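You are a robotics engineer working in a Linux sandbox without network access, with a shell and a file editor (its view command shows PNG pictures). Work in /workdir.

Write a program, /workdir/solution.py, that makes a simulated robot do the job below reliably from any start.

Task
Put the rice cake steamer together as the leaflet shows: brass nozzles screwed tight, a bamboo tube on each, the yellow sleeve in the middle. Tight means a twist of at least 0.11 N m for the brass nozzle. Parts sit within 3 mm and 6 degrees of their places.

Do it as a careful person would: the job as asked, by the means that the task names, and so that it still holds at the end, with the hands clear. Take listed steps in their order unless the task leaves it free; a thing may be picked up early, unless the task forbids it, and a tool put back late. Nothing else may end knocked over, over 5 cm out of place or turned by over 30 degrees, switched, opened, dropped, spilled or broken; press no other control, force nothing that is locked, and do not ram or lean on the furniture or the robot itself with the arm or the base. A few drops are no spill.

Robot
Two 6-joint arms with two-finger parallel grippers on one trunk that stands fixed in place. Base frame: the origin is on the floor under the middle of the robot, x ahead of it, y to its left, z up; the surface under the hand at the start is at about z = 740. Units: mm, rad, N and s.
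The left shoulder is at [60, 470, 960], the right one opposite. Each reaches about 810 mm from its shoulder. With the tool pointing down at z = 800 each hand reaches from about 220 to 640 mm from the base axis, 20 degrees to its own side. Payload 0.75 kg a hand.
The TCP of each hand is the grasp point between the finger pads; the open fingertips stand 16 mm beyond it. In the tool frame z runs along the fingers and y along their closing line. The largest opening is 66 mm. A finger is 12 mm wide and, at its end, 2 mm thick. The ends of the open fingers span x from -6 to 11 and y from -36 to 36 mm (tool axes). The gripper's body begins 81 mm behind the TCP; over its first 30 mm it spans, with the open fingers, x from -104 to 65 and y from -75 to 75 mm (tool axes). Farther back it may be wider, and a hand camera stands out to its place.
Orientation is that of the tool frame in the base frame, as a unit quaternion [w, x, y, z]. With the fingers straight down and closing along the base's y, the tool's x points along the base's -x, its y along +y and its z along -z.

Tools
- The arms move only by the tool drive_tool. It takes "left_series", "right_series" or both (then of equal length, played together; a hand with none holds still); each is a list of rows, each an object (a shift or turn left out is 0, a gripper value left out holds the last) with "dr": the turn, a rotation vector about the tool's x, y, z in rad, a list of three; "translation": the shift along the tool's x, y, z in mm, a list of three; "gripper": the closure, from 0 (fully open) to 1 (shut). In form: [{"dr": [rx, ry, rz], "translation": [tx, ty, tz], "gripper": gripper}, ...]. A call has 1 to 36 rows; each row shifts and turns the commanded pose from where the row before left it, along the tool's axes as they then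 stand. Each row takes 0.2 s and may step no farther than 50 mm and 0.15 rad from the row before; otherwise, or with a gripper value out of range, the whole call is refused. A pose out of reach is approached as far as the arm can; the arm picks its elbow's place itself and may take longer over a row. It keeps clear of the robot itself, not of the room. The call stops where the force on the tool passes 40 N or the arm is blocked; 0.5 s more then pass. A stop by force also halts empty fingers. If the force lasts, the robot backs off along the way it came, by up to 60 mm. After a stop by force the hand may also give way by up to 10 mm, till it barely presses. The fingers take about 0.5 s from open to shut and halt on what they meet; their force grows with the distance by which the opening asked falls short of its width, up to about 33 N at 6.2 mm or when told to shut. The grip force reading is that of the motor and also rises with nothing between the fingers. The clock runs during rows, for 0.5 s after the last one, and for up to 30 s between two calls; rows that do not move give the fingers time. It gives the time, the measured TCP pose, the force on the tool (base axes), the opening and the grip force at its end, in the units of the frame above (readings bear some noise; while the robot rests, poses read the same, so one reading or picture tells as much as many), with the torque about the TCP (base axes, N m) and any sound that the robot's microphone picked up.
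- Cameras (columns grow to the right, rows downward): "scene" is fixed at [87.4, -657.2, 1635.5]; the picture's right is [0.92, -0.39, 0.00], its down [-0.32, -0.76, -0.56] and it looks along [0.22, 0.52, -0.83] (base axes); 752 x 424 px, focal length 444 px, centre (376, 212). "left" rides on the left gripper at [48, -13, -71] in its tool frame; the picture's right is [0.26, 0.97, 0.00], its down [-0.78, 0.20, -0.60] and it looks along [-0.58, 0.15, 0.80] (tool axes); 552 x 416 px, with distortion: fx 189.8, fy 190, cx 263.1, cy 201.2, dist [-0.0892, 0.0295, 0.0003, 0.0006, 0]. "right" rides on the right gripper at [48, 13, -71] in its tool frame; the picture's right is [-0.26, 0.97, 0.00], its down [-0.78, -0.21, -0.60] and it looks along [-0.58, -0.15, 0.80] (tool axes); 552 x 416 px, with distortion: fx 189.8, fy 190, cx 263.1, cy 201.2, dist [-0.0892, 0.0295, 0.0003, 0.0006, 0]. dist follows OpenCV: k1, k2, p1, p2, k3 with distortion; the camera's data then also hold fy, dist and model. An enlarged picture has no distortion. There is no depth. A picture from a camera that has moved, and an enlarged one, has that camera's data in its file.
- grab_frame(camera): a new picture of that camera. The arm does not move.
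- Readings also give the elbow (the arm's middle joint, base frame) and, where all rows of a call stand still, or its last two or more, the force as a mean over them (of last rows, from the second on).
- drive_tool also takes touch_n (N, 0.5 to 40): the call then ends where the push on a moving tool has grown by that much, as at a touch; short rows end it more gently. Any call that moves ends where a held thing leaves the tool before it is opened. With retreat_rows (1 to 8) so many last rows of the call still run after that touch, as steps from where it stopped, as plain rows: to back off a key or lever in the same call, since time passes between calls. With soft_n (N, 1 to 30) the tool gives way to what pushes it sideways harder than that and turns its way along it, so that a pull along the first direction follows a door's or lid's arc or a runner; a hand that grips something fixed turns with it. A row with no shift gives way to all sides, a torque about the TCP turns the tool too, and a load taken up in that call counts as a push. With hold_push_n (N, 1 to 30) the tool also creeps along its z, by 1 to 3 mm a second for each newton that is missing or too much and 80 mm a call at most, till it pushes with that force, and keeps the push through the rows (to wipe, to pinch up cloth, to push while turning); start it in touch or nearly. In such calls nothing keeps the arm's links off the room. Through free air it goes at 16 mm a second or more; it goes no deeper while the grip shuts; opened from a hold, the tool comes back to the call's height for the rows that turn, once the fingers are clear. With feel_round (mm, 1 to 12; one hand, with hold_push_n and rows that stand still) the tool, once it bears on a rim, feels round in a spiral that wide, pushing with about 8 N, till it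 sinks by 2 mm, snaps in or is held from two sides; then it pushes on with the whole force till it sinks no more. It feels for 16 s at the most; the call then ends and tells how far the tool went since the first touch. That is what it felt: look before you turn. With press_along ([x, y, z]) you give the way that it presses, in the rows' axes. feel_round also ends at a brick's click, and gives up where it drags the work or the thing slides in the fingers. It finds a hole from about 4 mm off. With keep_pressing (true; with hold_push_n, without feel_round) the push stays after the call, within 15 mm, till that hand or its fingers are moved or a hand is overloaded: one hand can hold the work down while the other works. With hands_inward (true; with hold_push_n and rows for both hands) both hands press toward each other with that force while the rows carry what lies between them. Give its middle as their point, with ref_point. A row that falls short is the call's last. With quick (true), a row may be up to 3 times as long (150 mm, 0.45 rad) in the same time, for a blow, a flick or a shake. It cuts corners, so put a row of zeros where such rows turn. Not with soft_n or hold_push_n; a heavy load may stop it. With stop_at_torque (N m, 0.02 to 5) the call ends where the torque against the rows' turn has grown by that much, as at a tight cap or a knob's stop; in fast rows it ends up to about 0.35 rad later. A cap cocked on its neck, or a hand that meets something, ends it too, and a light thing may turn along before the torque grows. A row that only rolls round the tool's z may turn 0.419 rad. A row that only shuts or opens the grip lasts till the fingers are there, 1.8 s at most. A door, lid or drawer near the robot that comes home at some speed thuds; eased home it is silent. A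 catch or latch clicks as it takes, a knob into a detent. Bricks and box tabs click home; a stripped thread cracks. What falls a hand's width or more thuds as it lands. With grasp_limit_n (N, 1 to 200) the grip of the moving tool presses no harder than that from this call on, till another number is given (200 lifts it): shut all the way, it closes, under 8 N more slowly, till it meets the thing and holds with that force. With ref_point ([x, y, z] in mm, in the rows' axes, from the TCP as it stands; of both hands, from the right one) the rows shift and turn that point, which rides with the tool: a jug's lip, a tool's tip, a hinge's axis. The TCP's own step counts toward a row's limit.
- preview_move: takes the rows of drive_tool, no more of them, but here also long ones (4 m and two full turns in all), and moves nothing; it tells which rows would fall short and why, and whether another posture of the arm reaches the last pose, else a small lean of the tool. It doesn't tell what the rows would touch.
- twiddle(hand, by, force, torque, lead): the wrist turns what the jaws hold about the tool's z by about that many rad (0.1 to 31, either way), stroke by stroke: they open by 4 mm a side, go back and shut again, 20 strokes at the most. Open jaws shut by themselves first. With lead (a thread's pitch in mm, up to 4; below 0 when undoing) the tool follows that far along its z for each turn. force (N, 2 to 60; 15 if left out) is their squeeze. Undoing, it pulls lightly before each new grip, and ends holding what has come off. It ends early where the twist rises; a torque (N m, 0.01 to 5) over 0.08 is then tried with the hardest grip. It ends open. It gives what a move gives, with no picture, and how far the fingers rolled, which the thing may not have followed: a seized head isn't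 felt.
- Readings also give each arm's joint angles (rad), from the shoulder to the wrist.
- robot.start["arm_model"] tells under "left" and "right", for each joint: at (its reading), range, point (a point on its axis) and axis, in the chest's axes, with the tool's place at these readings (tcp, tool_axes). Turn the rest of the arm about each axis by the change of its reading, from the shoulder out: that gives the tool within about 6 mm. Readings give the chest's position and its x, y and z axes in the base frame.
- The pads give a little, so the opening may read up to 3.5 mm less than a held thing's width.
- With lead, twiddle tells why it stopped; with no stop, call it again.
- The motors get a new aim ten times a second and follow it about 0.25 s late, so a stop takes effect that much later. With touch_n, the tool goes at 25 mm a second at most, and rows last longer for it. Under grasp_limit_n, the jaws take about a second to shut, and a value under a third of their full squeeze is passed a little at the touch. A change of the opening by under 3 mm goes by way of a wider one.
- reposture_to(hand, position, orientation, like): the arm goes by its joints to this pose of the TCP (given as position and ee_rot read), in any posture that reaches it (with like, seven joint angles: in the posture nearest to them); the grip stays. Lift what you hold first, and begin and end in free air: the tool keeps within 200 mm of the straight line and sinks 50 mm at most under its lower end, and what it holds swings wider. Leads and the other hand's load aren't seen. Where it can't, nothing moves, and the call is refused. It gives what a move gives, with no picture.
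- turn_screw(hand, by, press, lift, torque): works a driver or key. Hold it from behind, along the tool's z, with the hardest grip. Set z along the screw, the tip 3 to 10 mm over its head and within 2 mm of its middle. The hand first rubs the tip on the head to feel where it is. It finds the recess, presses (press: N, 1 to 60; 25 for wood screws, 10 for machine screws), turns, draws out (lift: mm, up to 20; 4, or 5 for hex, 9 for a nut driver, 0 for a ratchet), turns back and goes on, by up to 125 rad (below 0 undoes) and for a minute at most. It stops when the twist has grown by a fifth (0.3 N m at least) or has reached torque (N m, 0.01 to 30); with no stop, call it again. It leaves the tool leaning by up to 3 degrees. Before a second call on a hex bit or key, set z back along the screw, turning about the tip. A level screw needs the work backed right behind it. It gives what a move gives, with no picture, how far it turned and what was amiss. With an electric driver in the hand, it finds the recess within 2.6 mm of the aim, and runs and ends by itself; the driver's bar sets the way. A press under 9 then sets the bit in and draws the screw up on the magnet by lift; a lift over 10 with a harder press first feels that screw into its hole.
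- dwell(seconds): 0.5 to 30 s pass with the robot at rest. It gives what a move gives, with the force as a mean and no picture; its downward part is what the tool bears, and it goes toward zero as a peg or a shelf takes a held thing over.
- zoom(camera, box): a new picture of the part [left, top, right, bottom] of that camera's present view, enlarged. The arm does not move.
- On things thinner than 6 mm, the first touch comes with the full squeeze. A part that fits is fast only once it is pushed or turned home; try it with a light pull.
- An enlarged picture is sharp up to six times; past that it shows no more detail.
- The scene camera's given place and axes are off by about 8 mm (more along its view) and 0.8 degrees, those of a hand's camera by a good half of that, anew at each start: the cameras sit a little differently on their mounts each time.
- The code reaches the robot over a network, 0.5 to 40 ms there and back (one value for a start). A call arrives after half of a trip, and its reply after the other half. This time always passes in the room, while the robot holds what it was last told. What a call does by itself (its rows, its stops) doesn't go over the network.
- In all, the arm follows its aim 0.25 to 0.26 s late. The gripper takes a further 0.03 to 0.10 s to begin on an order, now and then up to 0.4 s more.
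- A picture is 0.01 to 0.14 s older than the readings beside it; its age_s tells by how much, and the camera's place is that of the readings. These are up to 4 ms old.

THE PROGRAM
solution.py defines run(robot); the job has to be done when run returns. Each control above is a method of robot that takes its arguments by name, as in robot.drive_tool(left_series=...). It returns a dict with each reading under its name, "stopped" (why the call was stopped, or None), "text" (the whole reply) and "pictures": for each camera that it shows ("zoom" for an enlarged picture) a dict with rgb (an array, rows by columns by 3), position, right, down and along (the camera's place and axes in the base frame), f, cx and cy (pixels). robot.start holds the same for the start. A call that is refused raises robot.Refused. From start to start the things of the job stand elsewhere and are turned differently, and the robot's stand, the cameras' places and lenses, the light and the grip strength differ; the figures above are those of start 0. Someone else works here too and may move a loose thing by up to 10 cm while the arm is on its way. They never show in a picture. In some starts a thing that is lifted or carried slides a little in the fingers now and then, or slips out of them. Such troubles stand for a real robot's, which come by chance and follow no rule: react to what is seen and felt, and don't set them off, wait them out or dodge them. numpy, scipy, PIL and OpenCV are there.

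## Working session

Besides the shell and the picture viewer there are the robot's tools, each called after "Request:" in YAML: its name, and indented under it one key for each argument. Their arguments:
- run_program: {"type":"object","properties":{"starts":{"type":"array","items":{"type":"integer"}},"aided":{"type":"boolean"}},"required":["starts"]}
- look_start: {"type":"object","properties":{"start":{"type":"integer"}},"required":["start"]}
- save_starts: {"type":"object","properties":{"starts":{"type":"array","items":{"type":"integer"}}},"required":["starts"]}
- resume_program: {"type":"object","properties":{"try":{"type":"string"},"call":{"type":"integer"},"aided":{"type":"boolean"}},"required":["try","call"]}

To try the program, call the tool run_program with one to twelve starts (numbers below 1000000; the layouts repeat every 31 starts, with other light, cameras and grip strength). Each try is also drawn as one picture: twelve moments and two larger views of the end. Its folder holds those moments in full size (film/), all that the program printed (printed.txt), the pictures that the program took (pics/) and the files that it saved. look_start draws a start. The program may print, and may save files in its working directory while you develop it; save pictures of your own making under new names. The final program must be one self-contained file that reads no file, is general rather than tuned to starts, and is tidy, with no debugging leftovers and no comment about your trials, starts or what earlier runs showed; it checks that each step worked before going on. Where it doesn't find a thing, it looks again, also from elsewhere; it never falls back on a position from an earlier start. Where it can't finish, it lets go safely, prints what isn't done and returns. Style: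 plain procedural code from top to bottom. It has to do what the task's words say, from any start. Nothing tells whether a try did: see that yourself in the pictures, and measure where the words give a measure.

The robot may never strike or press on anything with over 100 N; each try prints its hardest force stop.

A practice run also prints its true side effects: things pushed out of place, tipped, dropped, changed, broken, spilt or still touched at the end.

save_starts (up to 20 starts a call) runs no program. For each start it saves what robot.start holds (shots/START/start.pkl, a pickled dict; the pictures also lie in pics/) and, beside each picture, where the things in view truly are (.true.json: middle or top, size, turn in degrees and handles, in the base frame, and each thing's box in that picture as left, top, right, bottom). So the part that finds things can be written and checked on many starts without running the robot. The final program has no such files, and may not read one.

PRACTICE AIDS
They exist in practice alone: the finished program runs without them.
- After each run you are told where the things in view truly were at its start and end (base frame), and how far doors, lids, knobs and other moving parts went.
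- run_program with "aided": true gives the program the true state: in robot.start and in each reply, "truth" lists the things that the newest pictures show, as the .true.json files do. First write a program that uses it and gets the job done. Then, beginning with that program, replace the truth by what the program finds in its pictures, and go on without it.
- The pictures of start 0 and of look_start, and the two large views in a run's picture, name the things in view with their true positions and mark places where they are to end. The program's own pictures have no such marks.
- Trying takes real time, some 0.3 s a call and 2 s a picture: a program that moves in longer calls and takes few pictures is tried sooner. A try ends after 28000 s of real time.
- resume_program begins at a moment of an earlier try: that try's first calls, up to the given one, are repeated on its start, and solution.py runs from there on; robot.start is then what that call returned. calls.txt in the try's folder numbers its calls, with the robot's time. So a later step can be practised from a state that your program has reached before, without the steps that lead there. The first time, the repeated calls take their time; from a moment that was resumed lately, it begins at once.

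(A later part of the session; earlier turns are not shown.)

```bash
cd /workdir && cat src/a_core.py src/b_move.py
```

```text
import numpy as np
import cv2
from types import SimpleNamespace as Bag
from scipy.spatial.transform import Rotation

SIDE = {"left": 1, "right": -1}
SHOULDER_X, SHOULDER_Y, SHOULDER_Z = 60.0, 470.0, 960.0
ELBOW_OFFSET, UPPER_ARM, FOREARM, HAND = 59.55, 300.0, 300.0, 199.7
JOINT_LOW = np.array([-3.0, -1.7, 0.45, -2.9, 0.15, -2.95])
JOINT_HIGH = np.array([3.0, 1.2, 2.9, 2.9, 2.15, 2.95])
X, Y, Z = np.eye(3)
S = Bag()


def unit(v):
    return v / np.linalg.norm(v, axis=-1, keepdims=True)


def turn(vector):
    return cv2.Rodrigues(np.asarray(vector, float))[0]


def turn_vector(R):
    return Rotation.from_matrix(R).as_rotvec()


def frame(R, p):
    T = np.eye(4)
    T[:3, :3], T[:3, 3] = R, p
    return T


def shifted(T, shift):
    return frame(T[:3, :3], T[:3, 3] + shift)


def apply(T, points):
    return points @ T[:3, :3].T + T[:3, 3]


def inverse(T):
    return frame(T[:3, :3].T, -T[:3, :3].T @ T[:3, 3])


def pointing(heading, lean=0.0, roll=0.0):
    return turn(heading * Z) @ turn((np.pi - lean) * Y) @ turn(roll * Z)


def shoulder(hand):
    return np.array([SHOULDER_X, SIDE[hand] * SHOULDER_Y, SHOULDER_Z])


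def bearing(hand, p):
    d = p[:2] - shoulder(hand)[:2]
    return np.arctan2(d[1], d[0])


def forward(hand, q):
    s = -SIDE[hand]
    upper = turn(s * q[0] * Z) @ turn(q[1] * Y)
    fore = upper @ turn(q[2] * Y)
    R = fore @ turn(s * q[3] * Z) @ turn(q[4] * Y) @ turn(s * q[5] * Z)
    return frame(R, shoulder(hand) + upper @ [ELBOW_OFFSET, 0, UPPER_ARM] + FOREARM * fore[:, 2] + HAND * R[:, 2])


def backward(hand, T):
    s = -SIDE[hand]
    w = T[:3, 3] - HAND * T[:3, 2] - shoulder(hand)
    span, upper = np.linalg.norm(w), np.hypot(ELBOW_OFFSET, UPPER_ARM)
    if not 100 < span < upper + FOREARM:
        return None
    waist, slope = np.arctan2(w[1], w[0]), np.arctan2(np.hypot(w[0], w[1]), w[2])
    first = slope - np.arccos((upper**2 + span**2 - FOREARM**2) / (2 * upper * span))
    first -= np.arctan2(ELBOW_OFFSET, UPPER_ARM)
    second = slope + np.arccos((FOREARM**2 + span**2 - upper**2) / (2 * FOREARM * span))
    M = (turn(waist * Z) @ turn(second * Y)).T @ T[:3, :3]
    return np.array([s * waist, first, second - first, s * np.arctan2(M[1, 2], M[0, 2]),
                     np.arccos(np.clip(M[2, 2], -1, 1)), s * np.arctan2(M[2, 1], -M[2, 0])])


WIDEST = 66.0
JOINT_BAND = np.array([0.0013, 0.0105, 0.0033, 0.003, 0.0015, 0.0015])
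JOINT_STILL = np.array([0.0005, 0.0007, 0.001, 0.004, 0.004, 0.006])


class Trouble(Exception):
    pass


# One finger in the tool's axes, y counted from half of the opening: three edges, and solids that cover it.
FINGER_EDGES = [[(-3.0, 0.3, 13), (-23.05, 6.0, -40)], [(7.9, 3.4, 13.3), (16.54, 22.44, -30)],
                [(-0.3, 0.05, 16), (5.9, 0.2, 16)]]
FINGER_HULLS = [[(-1.8, 0, 16), (7.4, 0.2, 16), (7.4, 2.2, 16), (16.5, 22.4, -30), (19, 7, -45), (-30, 7.5, -56), (-20, 30, -45)],
                [(16.5, 8, -30), (20, 22, -33), (20, 44, -37), (24, 44, -48), (24, 8, -48), (-30, 7.5, -56),
                 (-30, 7, -85), (10, 7, -80), (10, 50, -75)]]


# ---------------------------------------------------------------- moving the arms

def read_pose(hand):
    w, x, y, z = S.reply[hand + "_ee_rot"]
    return frame(Rotation.from_quat([x, y, z, w]).as_matrix(), S.reply[hand + "_position"])


def joints(hand):
    """The motors' angles, refined by the finer reading of the tool's pose."""
    coarse = np.array(S.reply[hand + "_joint angles"])[[0, 1, 3, 4, 5, 6]]
    fine = backward(hand, read_pose(hand))
    return fine if fine is not None and np.abs(fine - coarse).max() < 0.02 else coarse


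def tool(hand):
    """Where the tool truly is."""
    return forward(hand, joints(hand) + S.arm[hand].offsets)


def opening(hand):
    return S.reply[hand + "_opening"]


def reachable(hand, T):
    q = backward(hand, T)
    return q is not None and (q > JOINT_LOW).all() and (q < JOINT_HIGH).all()


def forget_aim(hand):
    """After a call that steered by itself, the aim is taken to lie where the arm stands."""
    arm = S.arm[hand]
    arm.aim, arm.middle, arm.way = joints(hand), np.zeros(6), np.zeros(6)


def row(A, B):
    D = inverse(A) @ B
    return {"translation": D[:3, 3].tolist(), "dr": turn_vector(D[:3, :3]).tolist()}


def between(A, B, share):
    R = A[:3, :3] @ turn(share * turn_vector(A[:3, :3].T @ B[:3, :3]))
    return frame(R, A[:3, 3] + share * (B[:3, 3] - A[:3, 3]))


def gap(A, B):
    return np.linalg.norm(A[:3, 3] - B[:3, 3]), np.linalg.norm(turn_vector(A[:3, :3].T @ B[:3, :3]))


def follow(hand, poses, **options):
    """Drive through the poses. Each joint's aim leads by its friction band in the way that it moves."""
    arm = S.arm[hand]
    start = last = joints(hand)
    aim, way, rows = arm.aim, arm.way, []
    lead, turned = arm.aim - start, start
    for T in poses:
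        q = backward(hand, T)
        if q is None:
            raise Trouble("a pose is out of reach")
        q = q - arm.offsets
        moving = np.abs(q - last) > JOINT_STILL
        flips = moving & (np.sign(q - last) != way)
        way = np.where(moving, np.sign(q - last), way)
        lead = np.where(flips, arm.middle + way * arm.band, lead)
        turned, last = np.where(flips, last, turned), np.where(moving, q, last)
        A, B = forward(hand, aim), forward(hand, last + lead)
        far, angle = gap(A, B)
        n = int(max(far / 48, angle / 0.145)) + 1
        rows += [row(between(A, B, k / n), between(A, B, (k + 1) / n)) for k in range(n)]
        aim = last + lead
    rows.append({})
    for k in range(0, len(rows), 36):
        S.reply = S.robot.drive_tool(**{hand + "_series": rows[k:k + 36]}, **options)
        if S.reply["stopped"]:
            forget_aim(hand)
            return False
    q = joints(hand)
    moved = (q - turned) * way > 0.003
    arm.middle = np.where(moved, aim - q - way * arm.band, arm.middle)
    arm.aim, arm.way = aim, way
    return True


def eased(far, angle, speed):
    """Shares of a way, one for each row, that begin and end gently."""
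    n = int(np.ceil(max(far / (0.2 * speed), angle / (0.2 * speed / 300), 1)))
    steps = np.ones(n) if n < 3 else np.r_[0.3, 0.7, np.ones(n - 2), 0.7, 0.3]
    return np.cumsum(steps) / steps.sum()


def line(hand, T, speed=120, **options):
    """Move straight to a pose."""
    A = tool(hand)
    return follow(hand, [between(A, T, s) for s in eased(*gap(A, T), speed)], **options)


def settle(hand, T, point=np.zeros(3), within=0.6, rounds=6):
    """Correct what the soft joints leave over, till a point of the tool frame is where T has it."""
    for _ in range(rounds):
        A = tool(hand)
        miss, askew = apply(T, point) - apply(A, point), gap(A, T)[1] > 0.015
        if np.linalg.norm(miss * [1, 1, 0.5]) < within and not askew:
            return
        follow(hand, [T if askew else shifted(A, 0.9 * miss)])


def swing_path(hand, A, B, speed):
    """Poses from A to B with the wrist going round the shoulder, which keeps them in reach."""
    ends = []
    for T in (A, B):
        w = T[:3, 3] - HAND * T[:3, 2] - shoulder(hand)
        waist = np.arctan2(w[1], w[0])
        lean = turn_vector(turn(-waist * Z) @ T[:3, :3] @ turn(np.pi * Y))
        z = turn(-waist * Z) @ T[:3, 2]
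        tilt = np.cross(-Z, z)
        tilt *= np.arccos(np.clip(-z[2], -1, 1)) / max(np.linalg.norm(tilt), 1e-9)
        x = (turn(tilt).T @ turn(lean))[:, 0]
        ends.append(np.r_[waist, np.hypot(w[0], w[1]), w[2], tilt, np.arctan2(x[1], x[0])])
    far, angle = gap(A, B)
    poses = []
    for s in eased(far, max(angle, abs(ends[1][6] - ends[0][6]) * 0.8), speed):
        waist, out, up, *tilt, roll = ends[0] + s * (ends[1] - ends[0])
        R = turn(waist * Z) @ turn(tilt) @ turn(roll * Z) @ turn(np.pi * Y)
        poses.append(frame(R, shoulder(hand) + turn(waist * Z) @ [out, 0, up] + HAND * R[:, 2]))
    return poses


def swing(hand, T, speed=180):
    return follow(hand, swing_path(hand, tool(hand), T, speed))


def jaws(hand, width, **options):
    S.reply = S.robot.drive_tool(**{hand + "_series": [{"gripper": float(1 - width / WIDEST)}]}, **options)


def rest(seconds=0.5):
    S.reply = S.robot.dwell(seconds=seconds)
```

```bash
cd /workdir && cat src/c_see.py src/d_calib.py
```

```text
# ---------------------------------------------------------------- pictures, outlines and fits

def make_view(picture, camera, hand, width):
    """A picture with its camera's true pose and its colour gradients."""
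    rgb = picture["rgb"]
    soft = np.log(cv2.GaussianBlur(rgb.astype(np.float32), (0, 0), 0.8) + 30)
    gx, gy = (cv2.Sobel(soft, cv2.CV_32F, a, 1 - a, scale=0.125) for a in (1, 0))
    k1, k2, p1, p2 = np.array(picture.get("dist", np.zeros(5)), float)[:4]
    grain = np.percentile(np.linalg.norm(gx[::3, ::3], axis=2), 30)
    return Bag(rgb=rgb, gx=gx, gy=gy, hand=hand, width=width, camera=camera, lens=(k1, k2, p1, p2),
               f=np.array([picture["f"], picture.get("fy", picture["f"])]),
               centre=np.array([picture["cx"], picture["cy"]]), faint=max(0.012, 3.5 * grain),
               usable=np.ones(rgb.shape[:2], bool))


def project(view, points):
    """Pixels and depths of points. What lies outside of the lens's field gets a pixel off the picture."""
    v = (points - view.camera[:3, 3]) @ view.camera[:3, :3]
    depth = np.maximum(v[..., 2], 1e-3)
    x, y = np.clip(v[..., 0] / depth, -2.3, 2.3), np.clip(v[..., 1] / depth, -2.3, 2.3)
    k1, k2, p1, p2 = view.lens
    r = x * x + y * y
    bulge = 1 + r * (k1 + k2 * r)
    pixels = np.stack([x * bulge + 2 * p1 * x * y + p2 * (r + 2 * x * x),
                       y * bulge + p1 * (r + 2 * y * y) + 2 * p2 * x * y], -1)
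    return pixels * view.f + view.centre, depth


def lookup(image, pixels, outside=0):
    u, v = np.rint(pixels[..., 0]).astype(int), np.rint(pixels[..., 1]).astype(int)
    inside = (u >= 2) & (v >= 2) & (u < image.shape[1] - 2) & (v < image.shape[0] - 2)
    values = image[np.where(inside, v, 0), np.where(inside, u, 0)]
    values[~inside] = outside
    return values


def loop(half_x, half_y, radius, z, x=0.0, y=0.0, spacing=2.5):
    """Points and tangents round a level rectangle with round corners."""
    a = np.linspace(0, 2 * np.pi, max(24, 4 * int(np.pi * radius / spacing / 2)), endpoint=False) + 0.01
    c, s = np.cos(a), np.sin(a)
    parts = [np.c_[x + np.sign(c) * (half_x - radius) + radius * c,
                   y + np.sign(s) * (half_y - radius) + radius * s, z + 0 * a, -s, c, 0 * a]]
    for sign in (1, -1):
        if half_x > radius:
            parts.append(stroke([x - half_x + radius, y + sign * half_y, z], [x + half_x - radius, y + sign * half_y, z], 4))
        if half_y > radius:
            parts.append(stroke([x + sign * half_x, y - half_y + radius, z], [x + sign * half_x, y + half_y - radius, z], 4))
    return np.vstack(parts)


def ring(radius, z, x=0.0, y=0.0):
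    return loop(radius, radius, radius, z, x, y)


def stroke(a, b, spacing=2.5):
    a, b = np.array(a, float), np.array(b, float)
    n = max(2, int(np.linalg.norm(b - a) / spacing))
    return np.c_[a + (b - a) * ((np.arange(n)[:, None] + 0.5) / n), np.tile(unit(b - a), (n, 1))]


def shape(lines=(), rods=(), blocks=(), slabs=()):
    """Edges (lines), upright cylinders (x, y, radius, foot, top) and boxes (low, high corner).

    Rods and blocks show their silhouettes and hide what is behind them; slabs only hide."""
    return Bag(lines=list(lines), rods=list(rods), blocks=list(blocks), slabs=list(slabs))


def hidden(form, eye, points):
    """Which points the form's solids hide from the eye; all in the form's frame."""
    d = points - eye
    d = np.where(np.abs(d) < 1e-9, 1e-9, d)
    out = np.zeros(len(points), bool)
    for low, high in form.blocks + form.slabs:
        a, b = (np.add(low, 0.3) - eye) / d, (np.subtract(high, 0.3) - eye) / d
        near, far = np.minimum(a, b).max(1), np.maximum(a, b).min(1)
        out |= (near < far) & (near < 1) & (far > 0)
    for x, y, radius, foot, top in form.rods:
        e = eye[:2] - [x, y]
        flat = (d[:, :2] ** 2).sum(1)
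        mid = -(d[:, :2] @ e) / flat
        half = np.sqrt(np.maximum(mid**2 - (e @ e - (radius - 0.3) ** 2) / flat, 0))
        a, b = (foot + 0.3 - eye[2]) / d[:, 2], (top - 0.3 - eye[2]) / d[:, 2]
        near, far = np.maximum(mid - half, np.minimum(a, b)), np.minimum(mid + half, np.maximum(a, b))
        out |= (near < far) & (near < 1) & (far > 0)
    return out


def outline(form, eye):
    """Points and tangents of the edges that an eye sees; all in the form's frame."""
    parts = list(form.lines)
    for x, y, radius, foot, top in form.rods:
        e = eye[:2] - [x, y]
        if np.linalg.norm(e) > radius + 1:
            for sign in (1, -1):
                a = np.arctan2(e[1], e[0]) + sign * np.arccos(radius / np.linalg.norm(e))
                p = [x + radius * np.cos(a), y + radius * np.sin(a)]
                parts.append(stroke([*p, foot], [*p, top], 3.5))
    for low, high in form.blocks:
        faces = [(low, np.less(eye, low)), (high, np.greater(eye, high))]
        for k in range(3):
            i, j = (k + 1) % 3, (k + 2) % 3
            for at_i, shows_i in faces:
                for at_j, shows_j in faces:
                    if shows_i[i] != shows_j[j]:
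                        a, b = np.zeros(3), np.zeros(3)
                        a[[i, j, k]], b[[i, j, k]] = (at_i[i], at_j[j], low[k] + 1), (at_i[i], at_j[j], high[k] - 1)
                        parts.append(stroke(a, b))
    edges = np.vstack(parts)
    return edges[~hidden(form, eye, edges[:, :3])]


def visible_edges(view, form, T, others):
    eye = view.camera[:3, 3]
    edges = outline(form, apply(inverse(T), eye))
    points, tangents = apply(T, edges[:, :3]), edges[:, 3:] @ T[:3, :3].T
    shown = lookup(view.usable, project(view, points)[0], False)
    for other in others:
        back = inverse(other.pose)
        shown &= ~hidden(other.form, apply(back, eye), apply(back, points))
    return points[shown], tangents[shown]


def match_edges(view, points, tangents, reach):
    """For each point: how far the picture's edge lies beside it (mm), how clear it is, and
    how that distance changes as the point moves."""
    pixels, depth = project(view, points)
    slope = np.stack([project(view, points + 0.1 * e)[0] - pixels for e in np.eye(3)], -1) / 0.1
    along = unit(np.einsum("nij,nj->ni", slope, tangents) + 1e-9)
    across = np.c_[-along[:, 1], along[:, 0]]
    pull = np.einsum("ni,nij->nj", across, slope)
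    scale = np.linalg.norm(pull, axis=1)
    span = np.maximum(reach * scale, 1.6)
    steps = np.arange(-np.ceil(min(span.max(), 60)) - 1, np.ceil(min(span.max(), 60)) + 1.1, 0.7)
    steps -= steps.mean()
    at = (pixels[:, None] + steps[:, None] * across[:, None]).astype(np.float32)
    gx, gy = (cv2.remap(g, at, None, cv2.INTER_LINEAR) for g in (view.gx, view.gy))
    a, b = across[:, :1, None], across[:, 1:, None]
    crossing = np.linalg.norm(gx * a + gy * b, axis=2)
    strength = (crossing - 1.5 * np.linalg.norm(gy * a - gx * b, axis=2)) * lookup(view.usable, at, False)
    left, mid, right = crossing[:, :-2], crossing[:, 1:-1], crossing[:, 2:]
    strength, steps = strength[:, 1:-1], steps[1:-1]
    peaks = (mid >= left) & (mid > right) & (strength > 0.5 * view.faint)
    clear = strength / (np.abs(strength) + view.faint)
    merit = peaks * clear * np.exp(-0.7 * (steps / span[:, None]) ** 2) * (np.abs(steps) <= span[:, None])
    n, best = np.arange(len(points)), merit.argmax(1)
    fine = 0.35 * (right - left)[n, best] / np.maximum((2 * mid - left - right)[n, best], 1e-9)
    found = merit[n, best] > 0
    return np.where(found, steps[best] + fine, 0) / scale, found * clear[n, best], pull / scale[:, None], scale


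def fit(views, form, T, shift=(5, 5, 5), tilt=(0, 0, 0), reaches=(4, 3, 2, 1.2, 1.0), others=(), prior=None):
    """Move a pose till the form's outline lies on the pictures' edges.

    shift (mm) and tilt (degrees) tell how far it may be from the prior, along the base's axes.
    Gives the pose, the share of the outline that matches, and the number of points on it."""
    prior = T if prior is None else prior
    firm = 1 / (np.r_[shift, np.radians(tilt)] + 1e-5) ** 2
    share, count = 0.0, 0
    for reach in reaches:
        found = []
        for view in views:
            points, tangents = visible_edges(view, form, T, others)
            if len(points) >= 8:
                off, clear, pull, scale = match_edges(view, points, tangents, reach)
                found.append(np.c_[off, clear, scale, pull, np.cross(points - T[:3, 3], pull)])
        if not found:
            return T, 0.0, 0
        found = np.vstack(found)
        off, clear, scale, J = found[:, 0], found[:, 1], found[:, 2], found[:, 3:]
        spread = np.hypot(0.3, 0.4 / scale)
        away = np.r_[T[:3, 3] - prior[:3, 3], turn_vector(T[:3, :3] @ prior[:3, :3].T)]
        step = np.zeros(6)
        for loose in (0.6 * reach, 0.4 * reach, 0.25 * reach, 0.25 * reach):
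            w = clear / (1 + ((off - J @ step) / np.maximum(loose, spread)) ** 2) ** 2 / spread**2 / 6
            step = np.linalg.solve(J.T @ (J * w[:, None]) + np.diag(firm), J.T @ (w * off) - firm * away)
        T = frame(turn(step[3:]) @ T[:3, :3], T[:3, 3] + step[:3])
        share, count = np.mean(clear * np.exp(-0.5 * ((off - J @ step) / (1.3 * spread)) ** 2)), len(off)
    return T, share, count


# ---------------------------------------------------------------- where the cameras and the hands truly are

def given_pose(picture):
    axes = np.array([picture["right"], picture["down"], picture["along"]], float).T
    return frame(Rotation.from_matrix(axes).as_matrix(), picture["position"])


def finger_points(points, side, width):
    return (np.array(points, float) + [0, width / 2, 0]) * [1, side, 1]


def finger_edges(width):
    return [stroke(*finger_points(edge, side, width), 1.5) for side in (1, -1) for edge in FINGER_EDGES]


def mask_fingers(view, mount):
    seen_from_tool = Bag(**{**vars(view), "camera": mount})
    mask = np.zeros(view.usable.shape, np.uint8)
    for side in (1, -1):
        for hull in FINGER_HULLS:
            corners = finger_points(hull, side, view.width)
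            shares = np.linspace(0, 1, 5)[:, None, None, None]
            cloud = (corners + shares * (corners[:, None] - corners)).reshape(-1, 3)
            cv2.fillConvexPoly(mask, cv2.convexHull(np.rint(project(seen_from_tool, cloud)[0]).astype(np.int32)), 1)
    margin = 2 * int(view.f[0] / 70) + 1
    view.usable = cv2.dilate(mask, np.ones((margin, margin), np.uint8)) == 0


def place_view(view):
    """Give a view its camera's true pose, from the motors' angles and what the calibration knows."""
    arm = S.arm[view.hand]
    view.camera = forward(view.hand, view.joints + arm.offsets) @ arm.mount


def hand_view(hand, picture):
    view = make_view(picture, None, hand, opening(hand))
    view.joints = backward(hand, given_pose(picture) @ inverse(S.arm[hand].given_mount))
    if view.joints is None or np.abs(view.joints - joints(hand)).max() > 0.03:
        view.joints = joints(hand)
    place_view(view)
    mask_fingers(view, S.arm[hand].mount)
    return view


def find_mount(hand, pictures, nominal):
    """The camera's pose on the hand, from the open fingers: they alone stay put in all pictures."""
    steady = np.percentile(np.array([p["rgb"] for p in pictures]), 70, axis=0).astype(np.uint8)
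    view = make_view({**pictures[0], "rgb": steady}, nominal, hand, WIDEST)
    light = cv2.GaussianBlur(np.log(steady.mean(2, dtype=np.float32) + 20), (0, 0), 1.5)
    edges = finger_edges(WIDEST)
    inward = np.vstack([np.tile(d, (len(e), 1)) for e, d in zip(edges, [X, -X, -Z] * 2)])[::2] * 1.5
    points = np.vstack(edges)[::2, :3]
    across = np.arange(-14, 14.1, 1.0)
    best, offset = -np.inf, None
    for along in np.arange(-26, 26.1, 2.0):
        shifts = np.stack(np.meshgrid(across, across, [along]), -1).reshape(-1, 1, 3) @ nominal[:3, :3].T
        outer, inner = (lookup(light, project(view, points + s * inward - shifts)[0]) for s in (-1, 1))
        contrast = (outer - inner).clip(-1, 0.8).mean(1)
        if contrast.max() > best:
            best, offset = contrast.max(), shifts[contrast.argmax(), 0]
    place = nominal[:3, 3]
    fingers = shape([e - np.r_[place + offset, 0, 0, 0] for e in edges])
    T, share, _ = fit([view], fingers, frame(np.eye(3), place), (8, 8, 8), (0.35,) * 3, (3, 2, 1.5, 1, 0.7, 0.7))
    if share < 0.4:
        raise Trouble(f"the {hand} camera doesn't show its fingers clearly")
    return frame(np.eye(3), place + offset) @ inverse(T) @ nominal


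def rays(view, pixels):
    K = np.array([[view.f[0], 0, view.centre[0]], [0, view.f[1], view.centre[1]], [0, 0, 1]])
    flat = cv2.undistortPointsIter(np.array(pixels, float)[:, None], K, np.array(view.lens), None, None, (3, 40, 1e-9))
    return np.c_[flat[:, 0], np.ones(len(flat))]


def tie_points(views):
    """Spots that show in three or more views: rows of (spot, view, ray in the camera's axes)."""
    sift, matcher, found, root = cv2.SIFT_create(1500, contrastThreshold=0.01), cv2.BFMatcher(), [], {}
    for view in views:
        free = cv2.erode(view.usable.astype(np.uint8), np.ones((7, 7), np.uint8))
        keys, looks = sift.detectAndCompute(cv2.cvtColor(view.rgb, cv2.COLOR_RGB2GRAY), free)
        looks = np.sqrt(looks / looks.sum(1, keepdims=True))
        found.append((rays(view, [k.pt for k in keys]), looks))

    def leader(key):
        while root.setdefault(key, key) != key:
            key = root[key]
        return key

    for i, a in enumerate(views):
        for j, b in enumerate(views[:i]):
            base = b.camera[:3, 3] - a.camera[:3, 3]
            if np.linalg.norm(base) > 400:
                continue
            pairs = np.array([(m.queryIdx, m.trainIdx) for m, n in matcher.knnMatch(found[i][1], found[j][1], k=2)
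                              if m.distance < 0.78 * n.distance], int).reshape(-1, 2)
            u, v = found[i][0][pairs[:, 0]], found[j][0][pairs[:, 1]]
            fair = np.abs((unit(np.cross(base, u @ a.camera[:3, :3].T)) * unit(v @ b.camera[:3, :3].T)).sum(1)) < 0.25
            if fair.sum() < 12:
                continue
            agree = cv2.findEssentialMat(u[fair, :2], v[fair, :2], np.eye(3), cv2.RANSAC, 0.999, 0.9 / a.f[0])[1]
            if agree is not None and agree.sum() >= 12:
                for m, n in pairs[fair][agree[:, 0] > 0]:
                    root[leader((i, m))] = leader((j, n))
    tracks = {}
    for key in list(root):
        tracks.setdefault(leader(key), []).append(key)
    tracks = [t for t in tracks.values() if len({i for i, _ in t}) == len(t) >= 3]
    return np.array([(k, i, *unit(found[i][0][m])) for k, track in enumerate(tracks) for i, m in track])


def triangulate(ties, cameras, weights):
    """The spots, and for each sighting its miss (rad) and its distance."""
    spot, T = ties[:, 0].astype(int), cameras[ties[:, 1].astype(int)]
    d = np.einsum("nij,nj->ni", T[:, :3, :3], ties[:, 2:])
    A = (np.eye(3) - d[:, :, None] * d[:, None, :]) * weights[:, None, None]
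    rows = np.c_[A.reshape(-1, 9), np.einsum("nij,nj->ni", A, T[:, :3, 3])]
    sums = np.stack([np.bincount(spot, column) for column in rows.T], 1)
    spots = np.linalg.solve(sums[:, :9].reshape(-1, 3, 3) + 1e-9 * np.eye(3), sums[:, 9:, None])[..., 0]
    v = spots[spot] - T[:, :3, 3]
    return spots, np.cross(unit(v), d), np.linalg.norm(v, axis=1)


def calibrate(views):
    """Find the joints' offsets that make all views agree. Gives the well-seen spots of the room."""
    ties = tie_points(views)
    if len(ties) < 150:
        raise Trouble("the pictures have too little in common to calibrate the arms")
    spread = np.tile(np.r_[np.radians([0.4, 0.7, 1.0, 2.5, 2.5, 2.5]), [0.4] * 3, np.radians([0.25] * 3)], 2)

    def arms(x):
        return {hand: (y[:6], frame(turn(y[9:]) @ S.arm[hand].mount[:3, :3], S.arm[hand].mount[:3, 3] + y[6:9]))
                for hand, y in zip(SIDE, (x * spread).reshape(2, -1))}

    def solve(x, weights):
        a = arms(x)
        return triangulate(ties, np.array([forward(v.hand, v.joints + a[v.hand][0]) @ a[v.hand][1] for v in views]), weights)

    x, trust, near = np.zeros(len(spread)), np.ones(len(ties)), 1.0
    for _ in range(14):
        spots, miss, distance = solve(x, trust * near)
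        miss = np.linalg.norm(miss, axis=1)
        trust, near = 1 / (1 + (miss / max(0.002, 1.5 * np.median(miss))) ** 2), (300 / distance.clip(100, 3000)) ** 2
        r = [(solve(x + 1e-3 * e, trust * near)[1] * np.sqrt(trust)[:, None]).ravel() / 0.012
             for e in np.vstack([0 * x, np.eye(len(x))])]
        J = (np.array(r[1:]) - r[0]).T / 1e-3
        x -= np.linalg.solve(J.T @ J + np.eye(len(x)), J.T @ r[0] + x)
    for hand, (offsets, mount) in arms(x).items():
        S.arm[hand].offsets, S.arm[hand].mount = offsets, mount
    for view in views:
        place_view(view)
    S.dbg = (x * spread, np.median(miss) * 190, len(ties))
    return spots[np.bincount(ties[:, 0].astype(int), miss > 0.006) == 0]
```

```bash
cd /workdir && cat dev.py exp.py off.py rl.py mont.py t_c.py t_tab.py; ls runs shots
```

```text
import pickle as _pk, time as _tm
np.set_printoptions(suppress=True,precision=2,linewidth=200)
class Logged:
    def __init__(s,robot):
        s.r=robot;s.start=robot.start;s.Refused=robot.Refused;s.n=0;s.truth=robot.start.get('truth');s.f=open('log.pkl','wb');s.put('start',{},robot.start)
    def put(s,name,k,r):
        r=dict(r)
        r['pictures']={c:{**p,'rgb':cv2.imencode('.png',p['rgb'],[cv2.IMWRITE_PNG_COMPRESSION,1])[1]} for c,p in r.get('pictures',{}).items()}
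        _pk.dump((name,k,r),s.f);s.f.flush()
    def __getattr__(s,name):
        def f(**k):
            r=getattr(s.r,name)(**k);s.n+=1;s.put(name,k,r)
            if r.get('pictures') and 'truth' in r: s.truth=r['truth']
            return r
        return f
def run(robot):
    S.robot=robot=Logged(robot);S.reply=robot.start
    S.arm={h:Bag(offsets=np.zeros(6),band=JOINT_BAND.copy()) for h in SIDE}
    for h in SIDE: forget_aim(h)
    D=np.radians
    park=lambda h:frame(pointing(0),[260,SIDE[h]*480,1060])
    swing('right',park('right'))
    for h,s in SIDE.items():
        for x,y,z,hd,ln in ((340,80,960,-35,0),(455,40,960,-25,25),(440,200,990,15,25),(450,330,940,-20,25),(460,470,960,5,20),(330,480,980,20,5),(330,330,950,-50,5),(340,190,1000,25,0)):
            T=frame(pointing(D(hd*s),D(ln)),[x,y*s,z]);assert reachable(h,T),(x,y)
            swing(h,T);rest()
            robot.grab_frame(camera=h)
        T=frame(pointing(-0.5*s),[430,s*230,930]);swing(h,T)
        for b in ([1.5,11,4,4,2,2],[1,8,2.5,2,1,1],[0,5,1,0,0,0]):
          S.arm[h].band=np.array(b)/1000;es=[];ns=[]
          for d in ([0,0,-20],[3,0,0],[0,3,0],[-2,-2,0],[0,0,3],[-1,-1,17]):
            T=shifted(T,d);line(h,T);e=np.linalg.norm(tool(h)[:3,3]-T[:3,3]);n=robot.n
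            settle(h,T);ns.append(robot.n-n);es.append((e,np.linalg.norm((tool(h)[:3,3]-T[:3,3])*[1,1,.5])))
            if b[0]==1: rest();robot.grab_frame(camera=h)
          print(b,ns,np.round(es,1).T.tolist())
        for w in (38,20,66):
            jaws(h,w);rest();robot.grab_frame(camera=h)
        swing(h,park(h))
import glob,json,pickle,sys,time
for _f in sorted(glob.glob('/workdir/src/*.py')): exec(compile(open(_f).read(),_f,'exec'))
from rl import load
from mont import mont
np.set_printoptions(suppress=True,precision=2,linewidth=200)
def given(c): return frame(Rotation.from_matrix(np.array([c['right'],c['down'],c['along']]).T).as_matrix(),c['position'])
def draw(view,items,k=1.0,others=(),gam=1):
    a=cv2.resize((255*(view.rgb/255)**gam).astype(np.uint8),None,fx=k,fy=k,interpolation=cv2.INTER_CUBIC)
    a[cv2.resize(view.usable.astype(np.uint8),a.shape[1::-1])==0]//=2
    for form,T in items:
        p,t=visible_edges(view,form,T,others)
        for u in project(view,p)[0]: cv2.circle(a,tuple(int(v*16) for v in (u+.5)*k-.5),14,(255,0,255),-1,cv2.LINE_AA,4)
    return a
def truth(s):
    th={}
    for c in ['scene','left','right']:
        for t in json.load(open(f'/workdir/shots/{s}/pics/000_{c}.true.json'))['things']: th[(t['name'],tuple(t['centre']))]=t
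    return list(th.values())
def surveyed(d,n=8,cal=True):
    L=load(d);S.arm={};S.reply=L[0][2];raw={h:[] for h in SIDE}
    for nm,k,r in L:
        if 'left_opening' in r: S.reply=r
        if nm=='grab_frame' and k['camera'] in SIDE: raw[k['camera']].append((S.reply,r['pictures'][k['camera']]))
    views=[];more=[]
    for h in SIDE:
        Ms=[]
        for S.reply,c in raw[h][:n]: Ms.append(inverse(read_pose(h))@given_pose(c))
        M=frame(Rotation.from_matrix([m[:3,:3] for m in Ms]).mean().as_matrix(),np.mean(Ms,0)[:3,3])
        S.arm[h]=Bag(offsets=np.zeros(6),given_mount=M,mount=find_mount(h,[c for _,c in raw[h][:n]],M))
        for i,(S.reply,c) in enumerate(raw[h]): (views if i<n else more).append(hand_view(h,c))
    spots=calibrate(views) if cal else None
    for v in more: place_view(v)
    return views,more,spots
import pickle,cv2,glob,numpy as np
def load(d,pics=True):
    if not d.startswith('runs'): d=glob.glob('runs/'+d+'*')[0] if '_' not in d else 'runs/'+d
    out=[];f=open(d+'/log.pkl','rb')
    while True:
        try: n,k,r=pickle.load(f)
        except (EOFError,pickle.UnpicklingError): break
        if pics:
            for p in r['pictures'].values(): p['rgb']=cv2.imdecode(p['rgb'],1)
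        out.append((n,k,r))
    return out
import sys,numpy as np
from PIL import Image
def mont(files,cols,out,scale=1.0):
    ims=[Image.open(f).convert('RGB') if isinstance(f,str) else Image.fromarray(f) for f in files]
    ims=[i.resize((int(i.width*scale),int(i.height*scale)),Image.LANCZOS) for i in ims]
    w=max(i.width for i in ims);h=max(i.height for i in ims)
    M=Image.new('RGB',(w*cols,h*((len(ims)+cols-1)//cols)))
    for k,i in enumerate(ims): M.paste(i,(k%cols*w,k//cols*h))
    M.save(out)
if __name__=='__main__':
    mont(sys.argv[3:],int(sys.argv[1]),'/workdir/m.png',float(sys.argv[2]))
exec(open('off.py').read())
for d in sorted(glob.glob('runs/007*'))+['runs/006_start1']:
    t=time.time();views,more,spots=surveyed(d)
    x,m,n=S.dbg;x=x.reshape(2,-1);print(d,round(m,2),n,len(spots),round(time.time()-t))
    for y in x: print('   ',np.degrees(y[:6]),y[6:9],np.degrees(y[9:]))
    for v in views+more: del v.gx,v.gy
    pickle.dump((S.arm,views,more,spots),open('cal%s.pkl'%d.split('start')[1],'wb'))
def dr(v):
    a=(255*(v.rgb/255)**.6).astype(np.uint8);e=cv2.Canny(v.usable.astype(np.uint8)*255,50,100)>0;a[e]=(255,0,0);return a
mont([dr(v) for v in more[8:11]+more[-3:]],3,'m.png')
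import pickle,json,numpy as np
for s in range(16):
    th={}
    for c in ['scene','left','right']:
        for t in json.load(open(f'shots/{s}/pics/000_{c}.true.json'))['things']:
            th[(t['name'],tuple(t['centre']))]=t
    out=[]
    for k,t in sorted(th.items()):
        n={'bamboo tube':'T','brass nozzle':'N','green rattan sleeve':'G','red rattan sleeve':'R','yellow rattan sleeve':'Y','steamer boiler':'B','steamer lid':'L','steamer leaflet':'leaf','tube board':'tb','nozzle board':'nb'}[t['name']]
        out.append(f"{n}({t['centre'][0]:.0f},{t['centre'][1]:.0f},{t['centre'][2]:.0f}"+(f" y{t['yaw']:.0f}" if n in('B','L','leaf') or t['tilt'] else '')+(f" TILT{t['tilt']}" if t['tilt'] else '')+')')
    print(s,' '.join(out))
d=pickle.load(open(f'shots/3/start.pkl','rb'))
print(d.keys())
for s in range(16):
    d=pickle.load(open(f'shots/{s}/start.pkl','rb'))
    p=d['pictures']
    print(s,d['arm_model']['left']['point'][1],p['scene']['f'],p['scene']['rgb'].shape,p['left']['f'],p['left']['cx'],p['left']['cy'],p['left']['dist'],p['right']['f'],p['right']['cx'])
runs:
002_start0
003_start0
004_start0
004_start10
005_start0
006_start1
007_start13
007_start3
007_start4
007_start6
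007_start8
007_start9

shots:
0
1
10
11
12
13
14
15
2
3
4
5
6
7
8
9
```

View /workdir/start0/pics/000_scene.png

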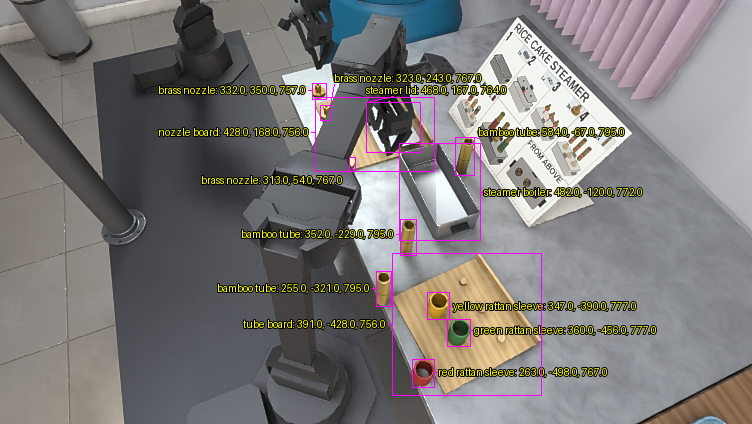

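```bash
cd /workdir && python t_tab.py | head -17; ls runs/005_start0 runs/005_start0/pics | head -80; cat shots/0/pics/000_scene.true.json | head -c 3500
```

```text
0 T(255,-321,795) T(352,-229,795) T(584,-67,795) N(313,54,767) N(323,243,767) N(332,350,757) G(360,-456,777) nb(428,168,756) R(263,-498,767) B(482,-120,772 y-92) L(468,167,764 y-91) tb(391,-428,756) Y(347,-390,777)
1 T(388,-288,805) T(501,-90,754 y-156 TILT90) T(591,-113,795) N(309,190,757) N(313,265,757) N(331,467,763 y-163 TILT20) G(329,-208,767) nb(464,329,756) R(439,-155,777) B(476,26,772 y-8) leaf(771,2,873 y-102) L(504,327,764 y-93) tb(460,-255,756) Y(527,-408,767)
2 T(307,-293,805) T(359,-148,805) T(476,-253,805) N(273,273,757) N(332,418,767) N(586,182,757) G(555,-220,767) nb(445,366,756) R(316,-223,777) B(451,20,772 y-32) L(485,368,764 y-87) tb(403,-242,756) Y(373,-407,767)
3 T(311,-167,805) T(538,-207,795) T(588,50,795) N(315,-97,757) N(329,24,757) N(359,354,767) G(470,-411,767) nb(465,320,756) R(281,-303,767) B(439,24,772 y-94) leaf(750,19,873 y-82) L(505,319,764 y-91) tb(410,-255,756) Y(396,-335,777)
4 T(463,-166,795) T(480,-314,805) T(676,-218,795) N(378,137,762 y-132 TILT16) N(398,306,767) N(401,425,764 y128 TILT23) G(493,-439,767) R(442,-94,767) B(567,34,772 y-179) L(547,293,764 y-84) tb(510,-305,756) Y(379,-270,767)
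5 T(325,-100,795) T(371,-172,805) T(450,28,795) N(313,243,762 y77 TILT18) N(347,509,757) N(392,50,757) G(453,-298,777) nb(471,349,756) R(435,-445,759 y173 TILT90) B(568,14,772 y-88) L(516,410,764 y-90) tb(466,-273,756) Y(337,-293,767)
6 T(273,-15,795) T(452,-335,795) T(535,-234,795) N(275,409,757) N(288,106,757) N(301,286,767) G(395,-359,767) R(492,-121,777) B(436,77,772 y-85) L(383,534,761 y175 TILT6) tb(410,-205,756) Y(576,-90,767)
7 T(313,-108,795) T(377,-123,805) T(510,-323,795) N(329,247,757) N(342,541,767) N(393,456,767) G(422,-202,777) R(418,-12,767) B(594,137,772 y-91) L(517,443,764 y-84) tb(444,-141,756) Y(352,161,767)
8 T(304,-342,805) T(339,-505,754 y-180 TILT90) T(396,28,795) N(312,318,763 y179 TILT21) N(348,259,767) N(374,166,767) G(347,-143,767) nb(455,307,756) R(552,-231,767) B(504,-15,772 y-85) L(494,313,764 y-81) tb(397,-324,756) Y(384,-383,777)
9 T(401,-326,805) T(413,-158,805) T(461,-242,805) N(323,376,757) N(337,228,757) N(416,157,757) G(424,-99,767) nb(485,339,756) R(601,-278,767) B(571,13,772 y-98) L(525,339,764 y-91) tb(460,-255,756) Y(333,-102,759 y-151 TILT90)
10 T(302,-432,795) T(356,-232,805) T(451,-442,795) N(303,99,757) N(314,330,767) N(328,20,757) G(282,-122,767) nb(393,303,756) R(262,-241,777) B(441,-40,772 y-86) leaf(689,23,873 y-79) L(432,296,764 y-100) tb(360,-305,756) Y(423,-353,777)
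11 T(316,-185,795) T(396,-312,805) T(398,-262,805) N(358,149,767) N(415,267,767) N(452,366,763 y14 TILT21) G(427,-373,777) nb(491,202,756) R(318,-354,767) B(506,-101,772 y24) L(530,192,764 y-104) tb(455,-346,756) Y(588,-345,767)
12 T(296,-139,795) T(309,37,795) T(556,-295,795) N(270,409,757) N(362,-97,757) N(362,435,757) G(286,-438,767) nb(419,267,756) R(437,-447,767) B(499,-30,772 y-93) leaf(733,-84,873 y-90) L(459,266,764 y-91) tb(410,-305,756) Y(469,-263,777)
13 T(332,-100,795) T(449,-273,805) T(589,-294,795) N(326,125,757) N(392,257,767) N(415,6,757) G(532,-453,777) nb(497,219,756) R(586,-362,767) B(513,-132,772 y-11) L(536,211,764 y-101) tb(456,-354,756) Y(353,-431,777)
14 T(353,-292,795) T(356,-138,805) T(631,102,795) N(322,562,757) N(391,223,757) N(442,114,757) G(502,-89,777) nb(492,457,756) R(313,-59,767) B(540,125,772 y-90) leaf(802,88,873 y-80) L(532,459,764 y-88) tb(455,-159,756) Y(501,-325,767)
15 T(447,-345,805) T(533,-421,805) T(620,-245,795) N(325,227,762 y-83 TILT15) N(396,339,767) N(412,-123,757) G(392,-204,767) nb(478,233,756) R(352,-436,777) B(505,-13,772 y-4) L(517,223,764 y-105) tb(460,-355,756) Y(595,-397,767)
dict_keys(['stopped', 'text', 'time', 'left_position', 'left_ee_rot', 'left_wrist_force', 'left_torque', 'left_opening', 'left_grasp_force', 'left_joint angles', 'left_elbow', 'right_position', 'right_ee_rot', 'right_wrist_force', 'right_torque', 'right_opening', 'right_grasp_force', 'right_joint angles', 'right_elbow', 'chest position', 'chest axes', 'pictures', 'arm_model'])
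runs/005_start0:
calls.txt
film
film.png
log.pkl
pics
printed.txt
solution.py

runs/005_start0/pics:
000_left.json
000_left.png
000_right.json
000_right.png
000_scene.json
000_scene.png
037_left.json
037_left.png
038_zoom.json
038_zoom.png
042_left.json
042_left.png
043_zoom.json
043_zoom.png
046_left.json
046_left.png
047_zoom.json
047_zoom.png
051_left.json
051_left.png
052_zoom.json
052_zoom.png
055_left.json
055_left.png
056_zoom.json
056_zoom.png
060_left.json
060_left.png
063_left.json
063_left.png
064_zoom.json
064_zoom.png
068_left.json
068_left.png
069_zoom.json
069_zoom.png
072_left.json
072_left.png
073_zoom.json
073_zoom.png
077_left.json
077_left.png
082_right.json
082_right.png
083_zoom.json
083_zoom.png
086_right.json
086_right.png
087_zoom.json
087_zoom.png
091_right.json
091_right.png
092_zoom.json
092_zoom.png
095_right.json
095_right.png
096_zoom.json
096_zoom.png
100_right.json
100_right.png
101_zoom.json
101_zoom.png
104_right.json
104_right.png
105_zoom.json
105_zoom.png
109_right.json
109_right.png
110_zoom.json
110_zoom.png
{"time_s": 0.0, "things": [{"name": "steamer boiler", "centre": [482.0, -120.0, 772.0], "size": [266.0, 110.0, 65.0], "yaw": -92.0, "tilt": 0, "foot_top_z": [740.0, 805.0], "box": [399, 143, 480, 240]}, {"name": "steamer lid", "centre": [468.0, 167.0, 764.0], "size": [232.0, 112.0, 29.0], "yaw": -91.0, "tilt": 0, "foot_top_z": [750.0, 779.0], "box": [366, 102, 420, 152]}, {"name": "bamboo tube", "centre": [584.0, -67.0, 795.0], "size": [29.0, 28.0, 110.0], "yaw": -109.0, "tilt": 0, "foot_top_z": [740.0, 850.0], "box": [455, 137, 474, 175]}, {"name": "red rattan sleeve", "centre": [263.0, -498.0, 767.0], "size": [38.0, 38.0, 55.0], "yaw": 151.0, "tilt": 0, "foot_top_z": [740.0, 795.0], "box": [412, 359, 434, 387]}, {"name": "bamboo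 tube", "centre": [255.0, -321.0, 795.0], "size": [29.0, 28.0, 110.0], "yaw": 163.0, "tilt": 0, "foot_top_z": [740.0, 850.0], "box": [376, 271, 391, 306]}, {"name": "yellow rattan sleeve", "centre": [347.0, -390.0, 777.0], "size": [38.0, 38.0, 55.0], "yaw": 43.0, "tilt": 0, "foot_top_z": [750.0, 805.0], "box": [427, 292, 449, 319]}, {"name": "bamboo tube", "centre": [352.0, -229.0, 795.0], "size": [29.0, 28.0, 110.0], "yaw": 83.0, "tilt": 0, "foot_top_z": [740.0, 850.0], "box": [400, 219, 416, 255]}, {"name": "green rattan sleeve", "centre": [360.0, -456.0, 777.0], "size": [38.0, 38.0, 55.0], "yaw": -171.0, "tilt": 0, "foot_top_z": [750.0, 805.0], "box": [447, 319, 470, 346]}, {"name": "brass nozzle", "centre": [332.0, 350.0, 757.0], "size": [40.0, 38.0, 35.0], "yaw": 132.0, "tilt": 0, "foot_top_z": [740.0, 775.0], "box": [312, 83, 326, 99]}, {"name": "brass nozzle", "centre": [313.0, 54.0, 767.0], "size": [40.0, 38.0, 35.0], "yaw": -86.0, "tilt": 0, "foot_top_z": [750.0, 785.0], "box": [349, 157, 355, 169]}, {"name": "brass nozzle", "centre": [323.0, 243.0, 767.0], "size": [40.0, 38.0, 35.0], "yaw": -180.0, "tilt": 0, "foot_top_z": [750.0, 785.0], "box": [320, 105, 330, 120]}, {"name": "nozzle board", "centre": [428.0, 168.0, 756.0], "size": [270.0, 250.0, 32.0], "yaw": -91.0, "tilt": 0, "foot_top_z": [740.0, 772.0], "box": [315, 97, 434, 171]}, {"name": "tube board", "centre": [391.0, -428.0, 756.0], "size": [220.0, 220.0, 32.0], "yaw": -86.0, "tilt": 0, "foot_top_z": [740.0, 772.0], "box": [392, 253, 541, 395]}]}
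```

```bash
cd /workdir && python mont.py 4 0.7 runs/005_start0/pics/*_zoom.png
```

```text
(no output)
```

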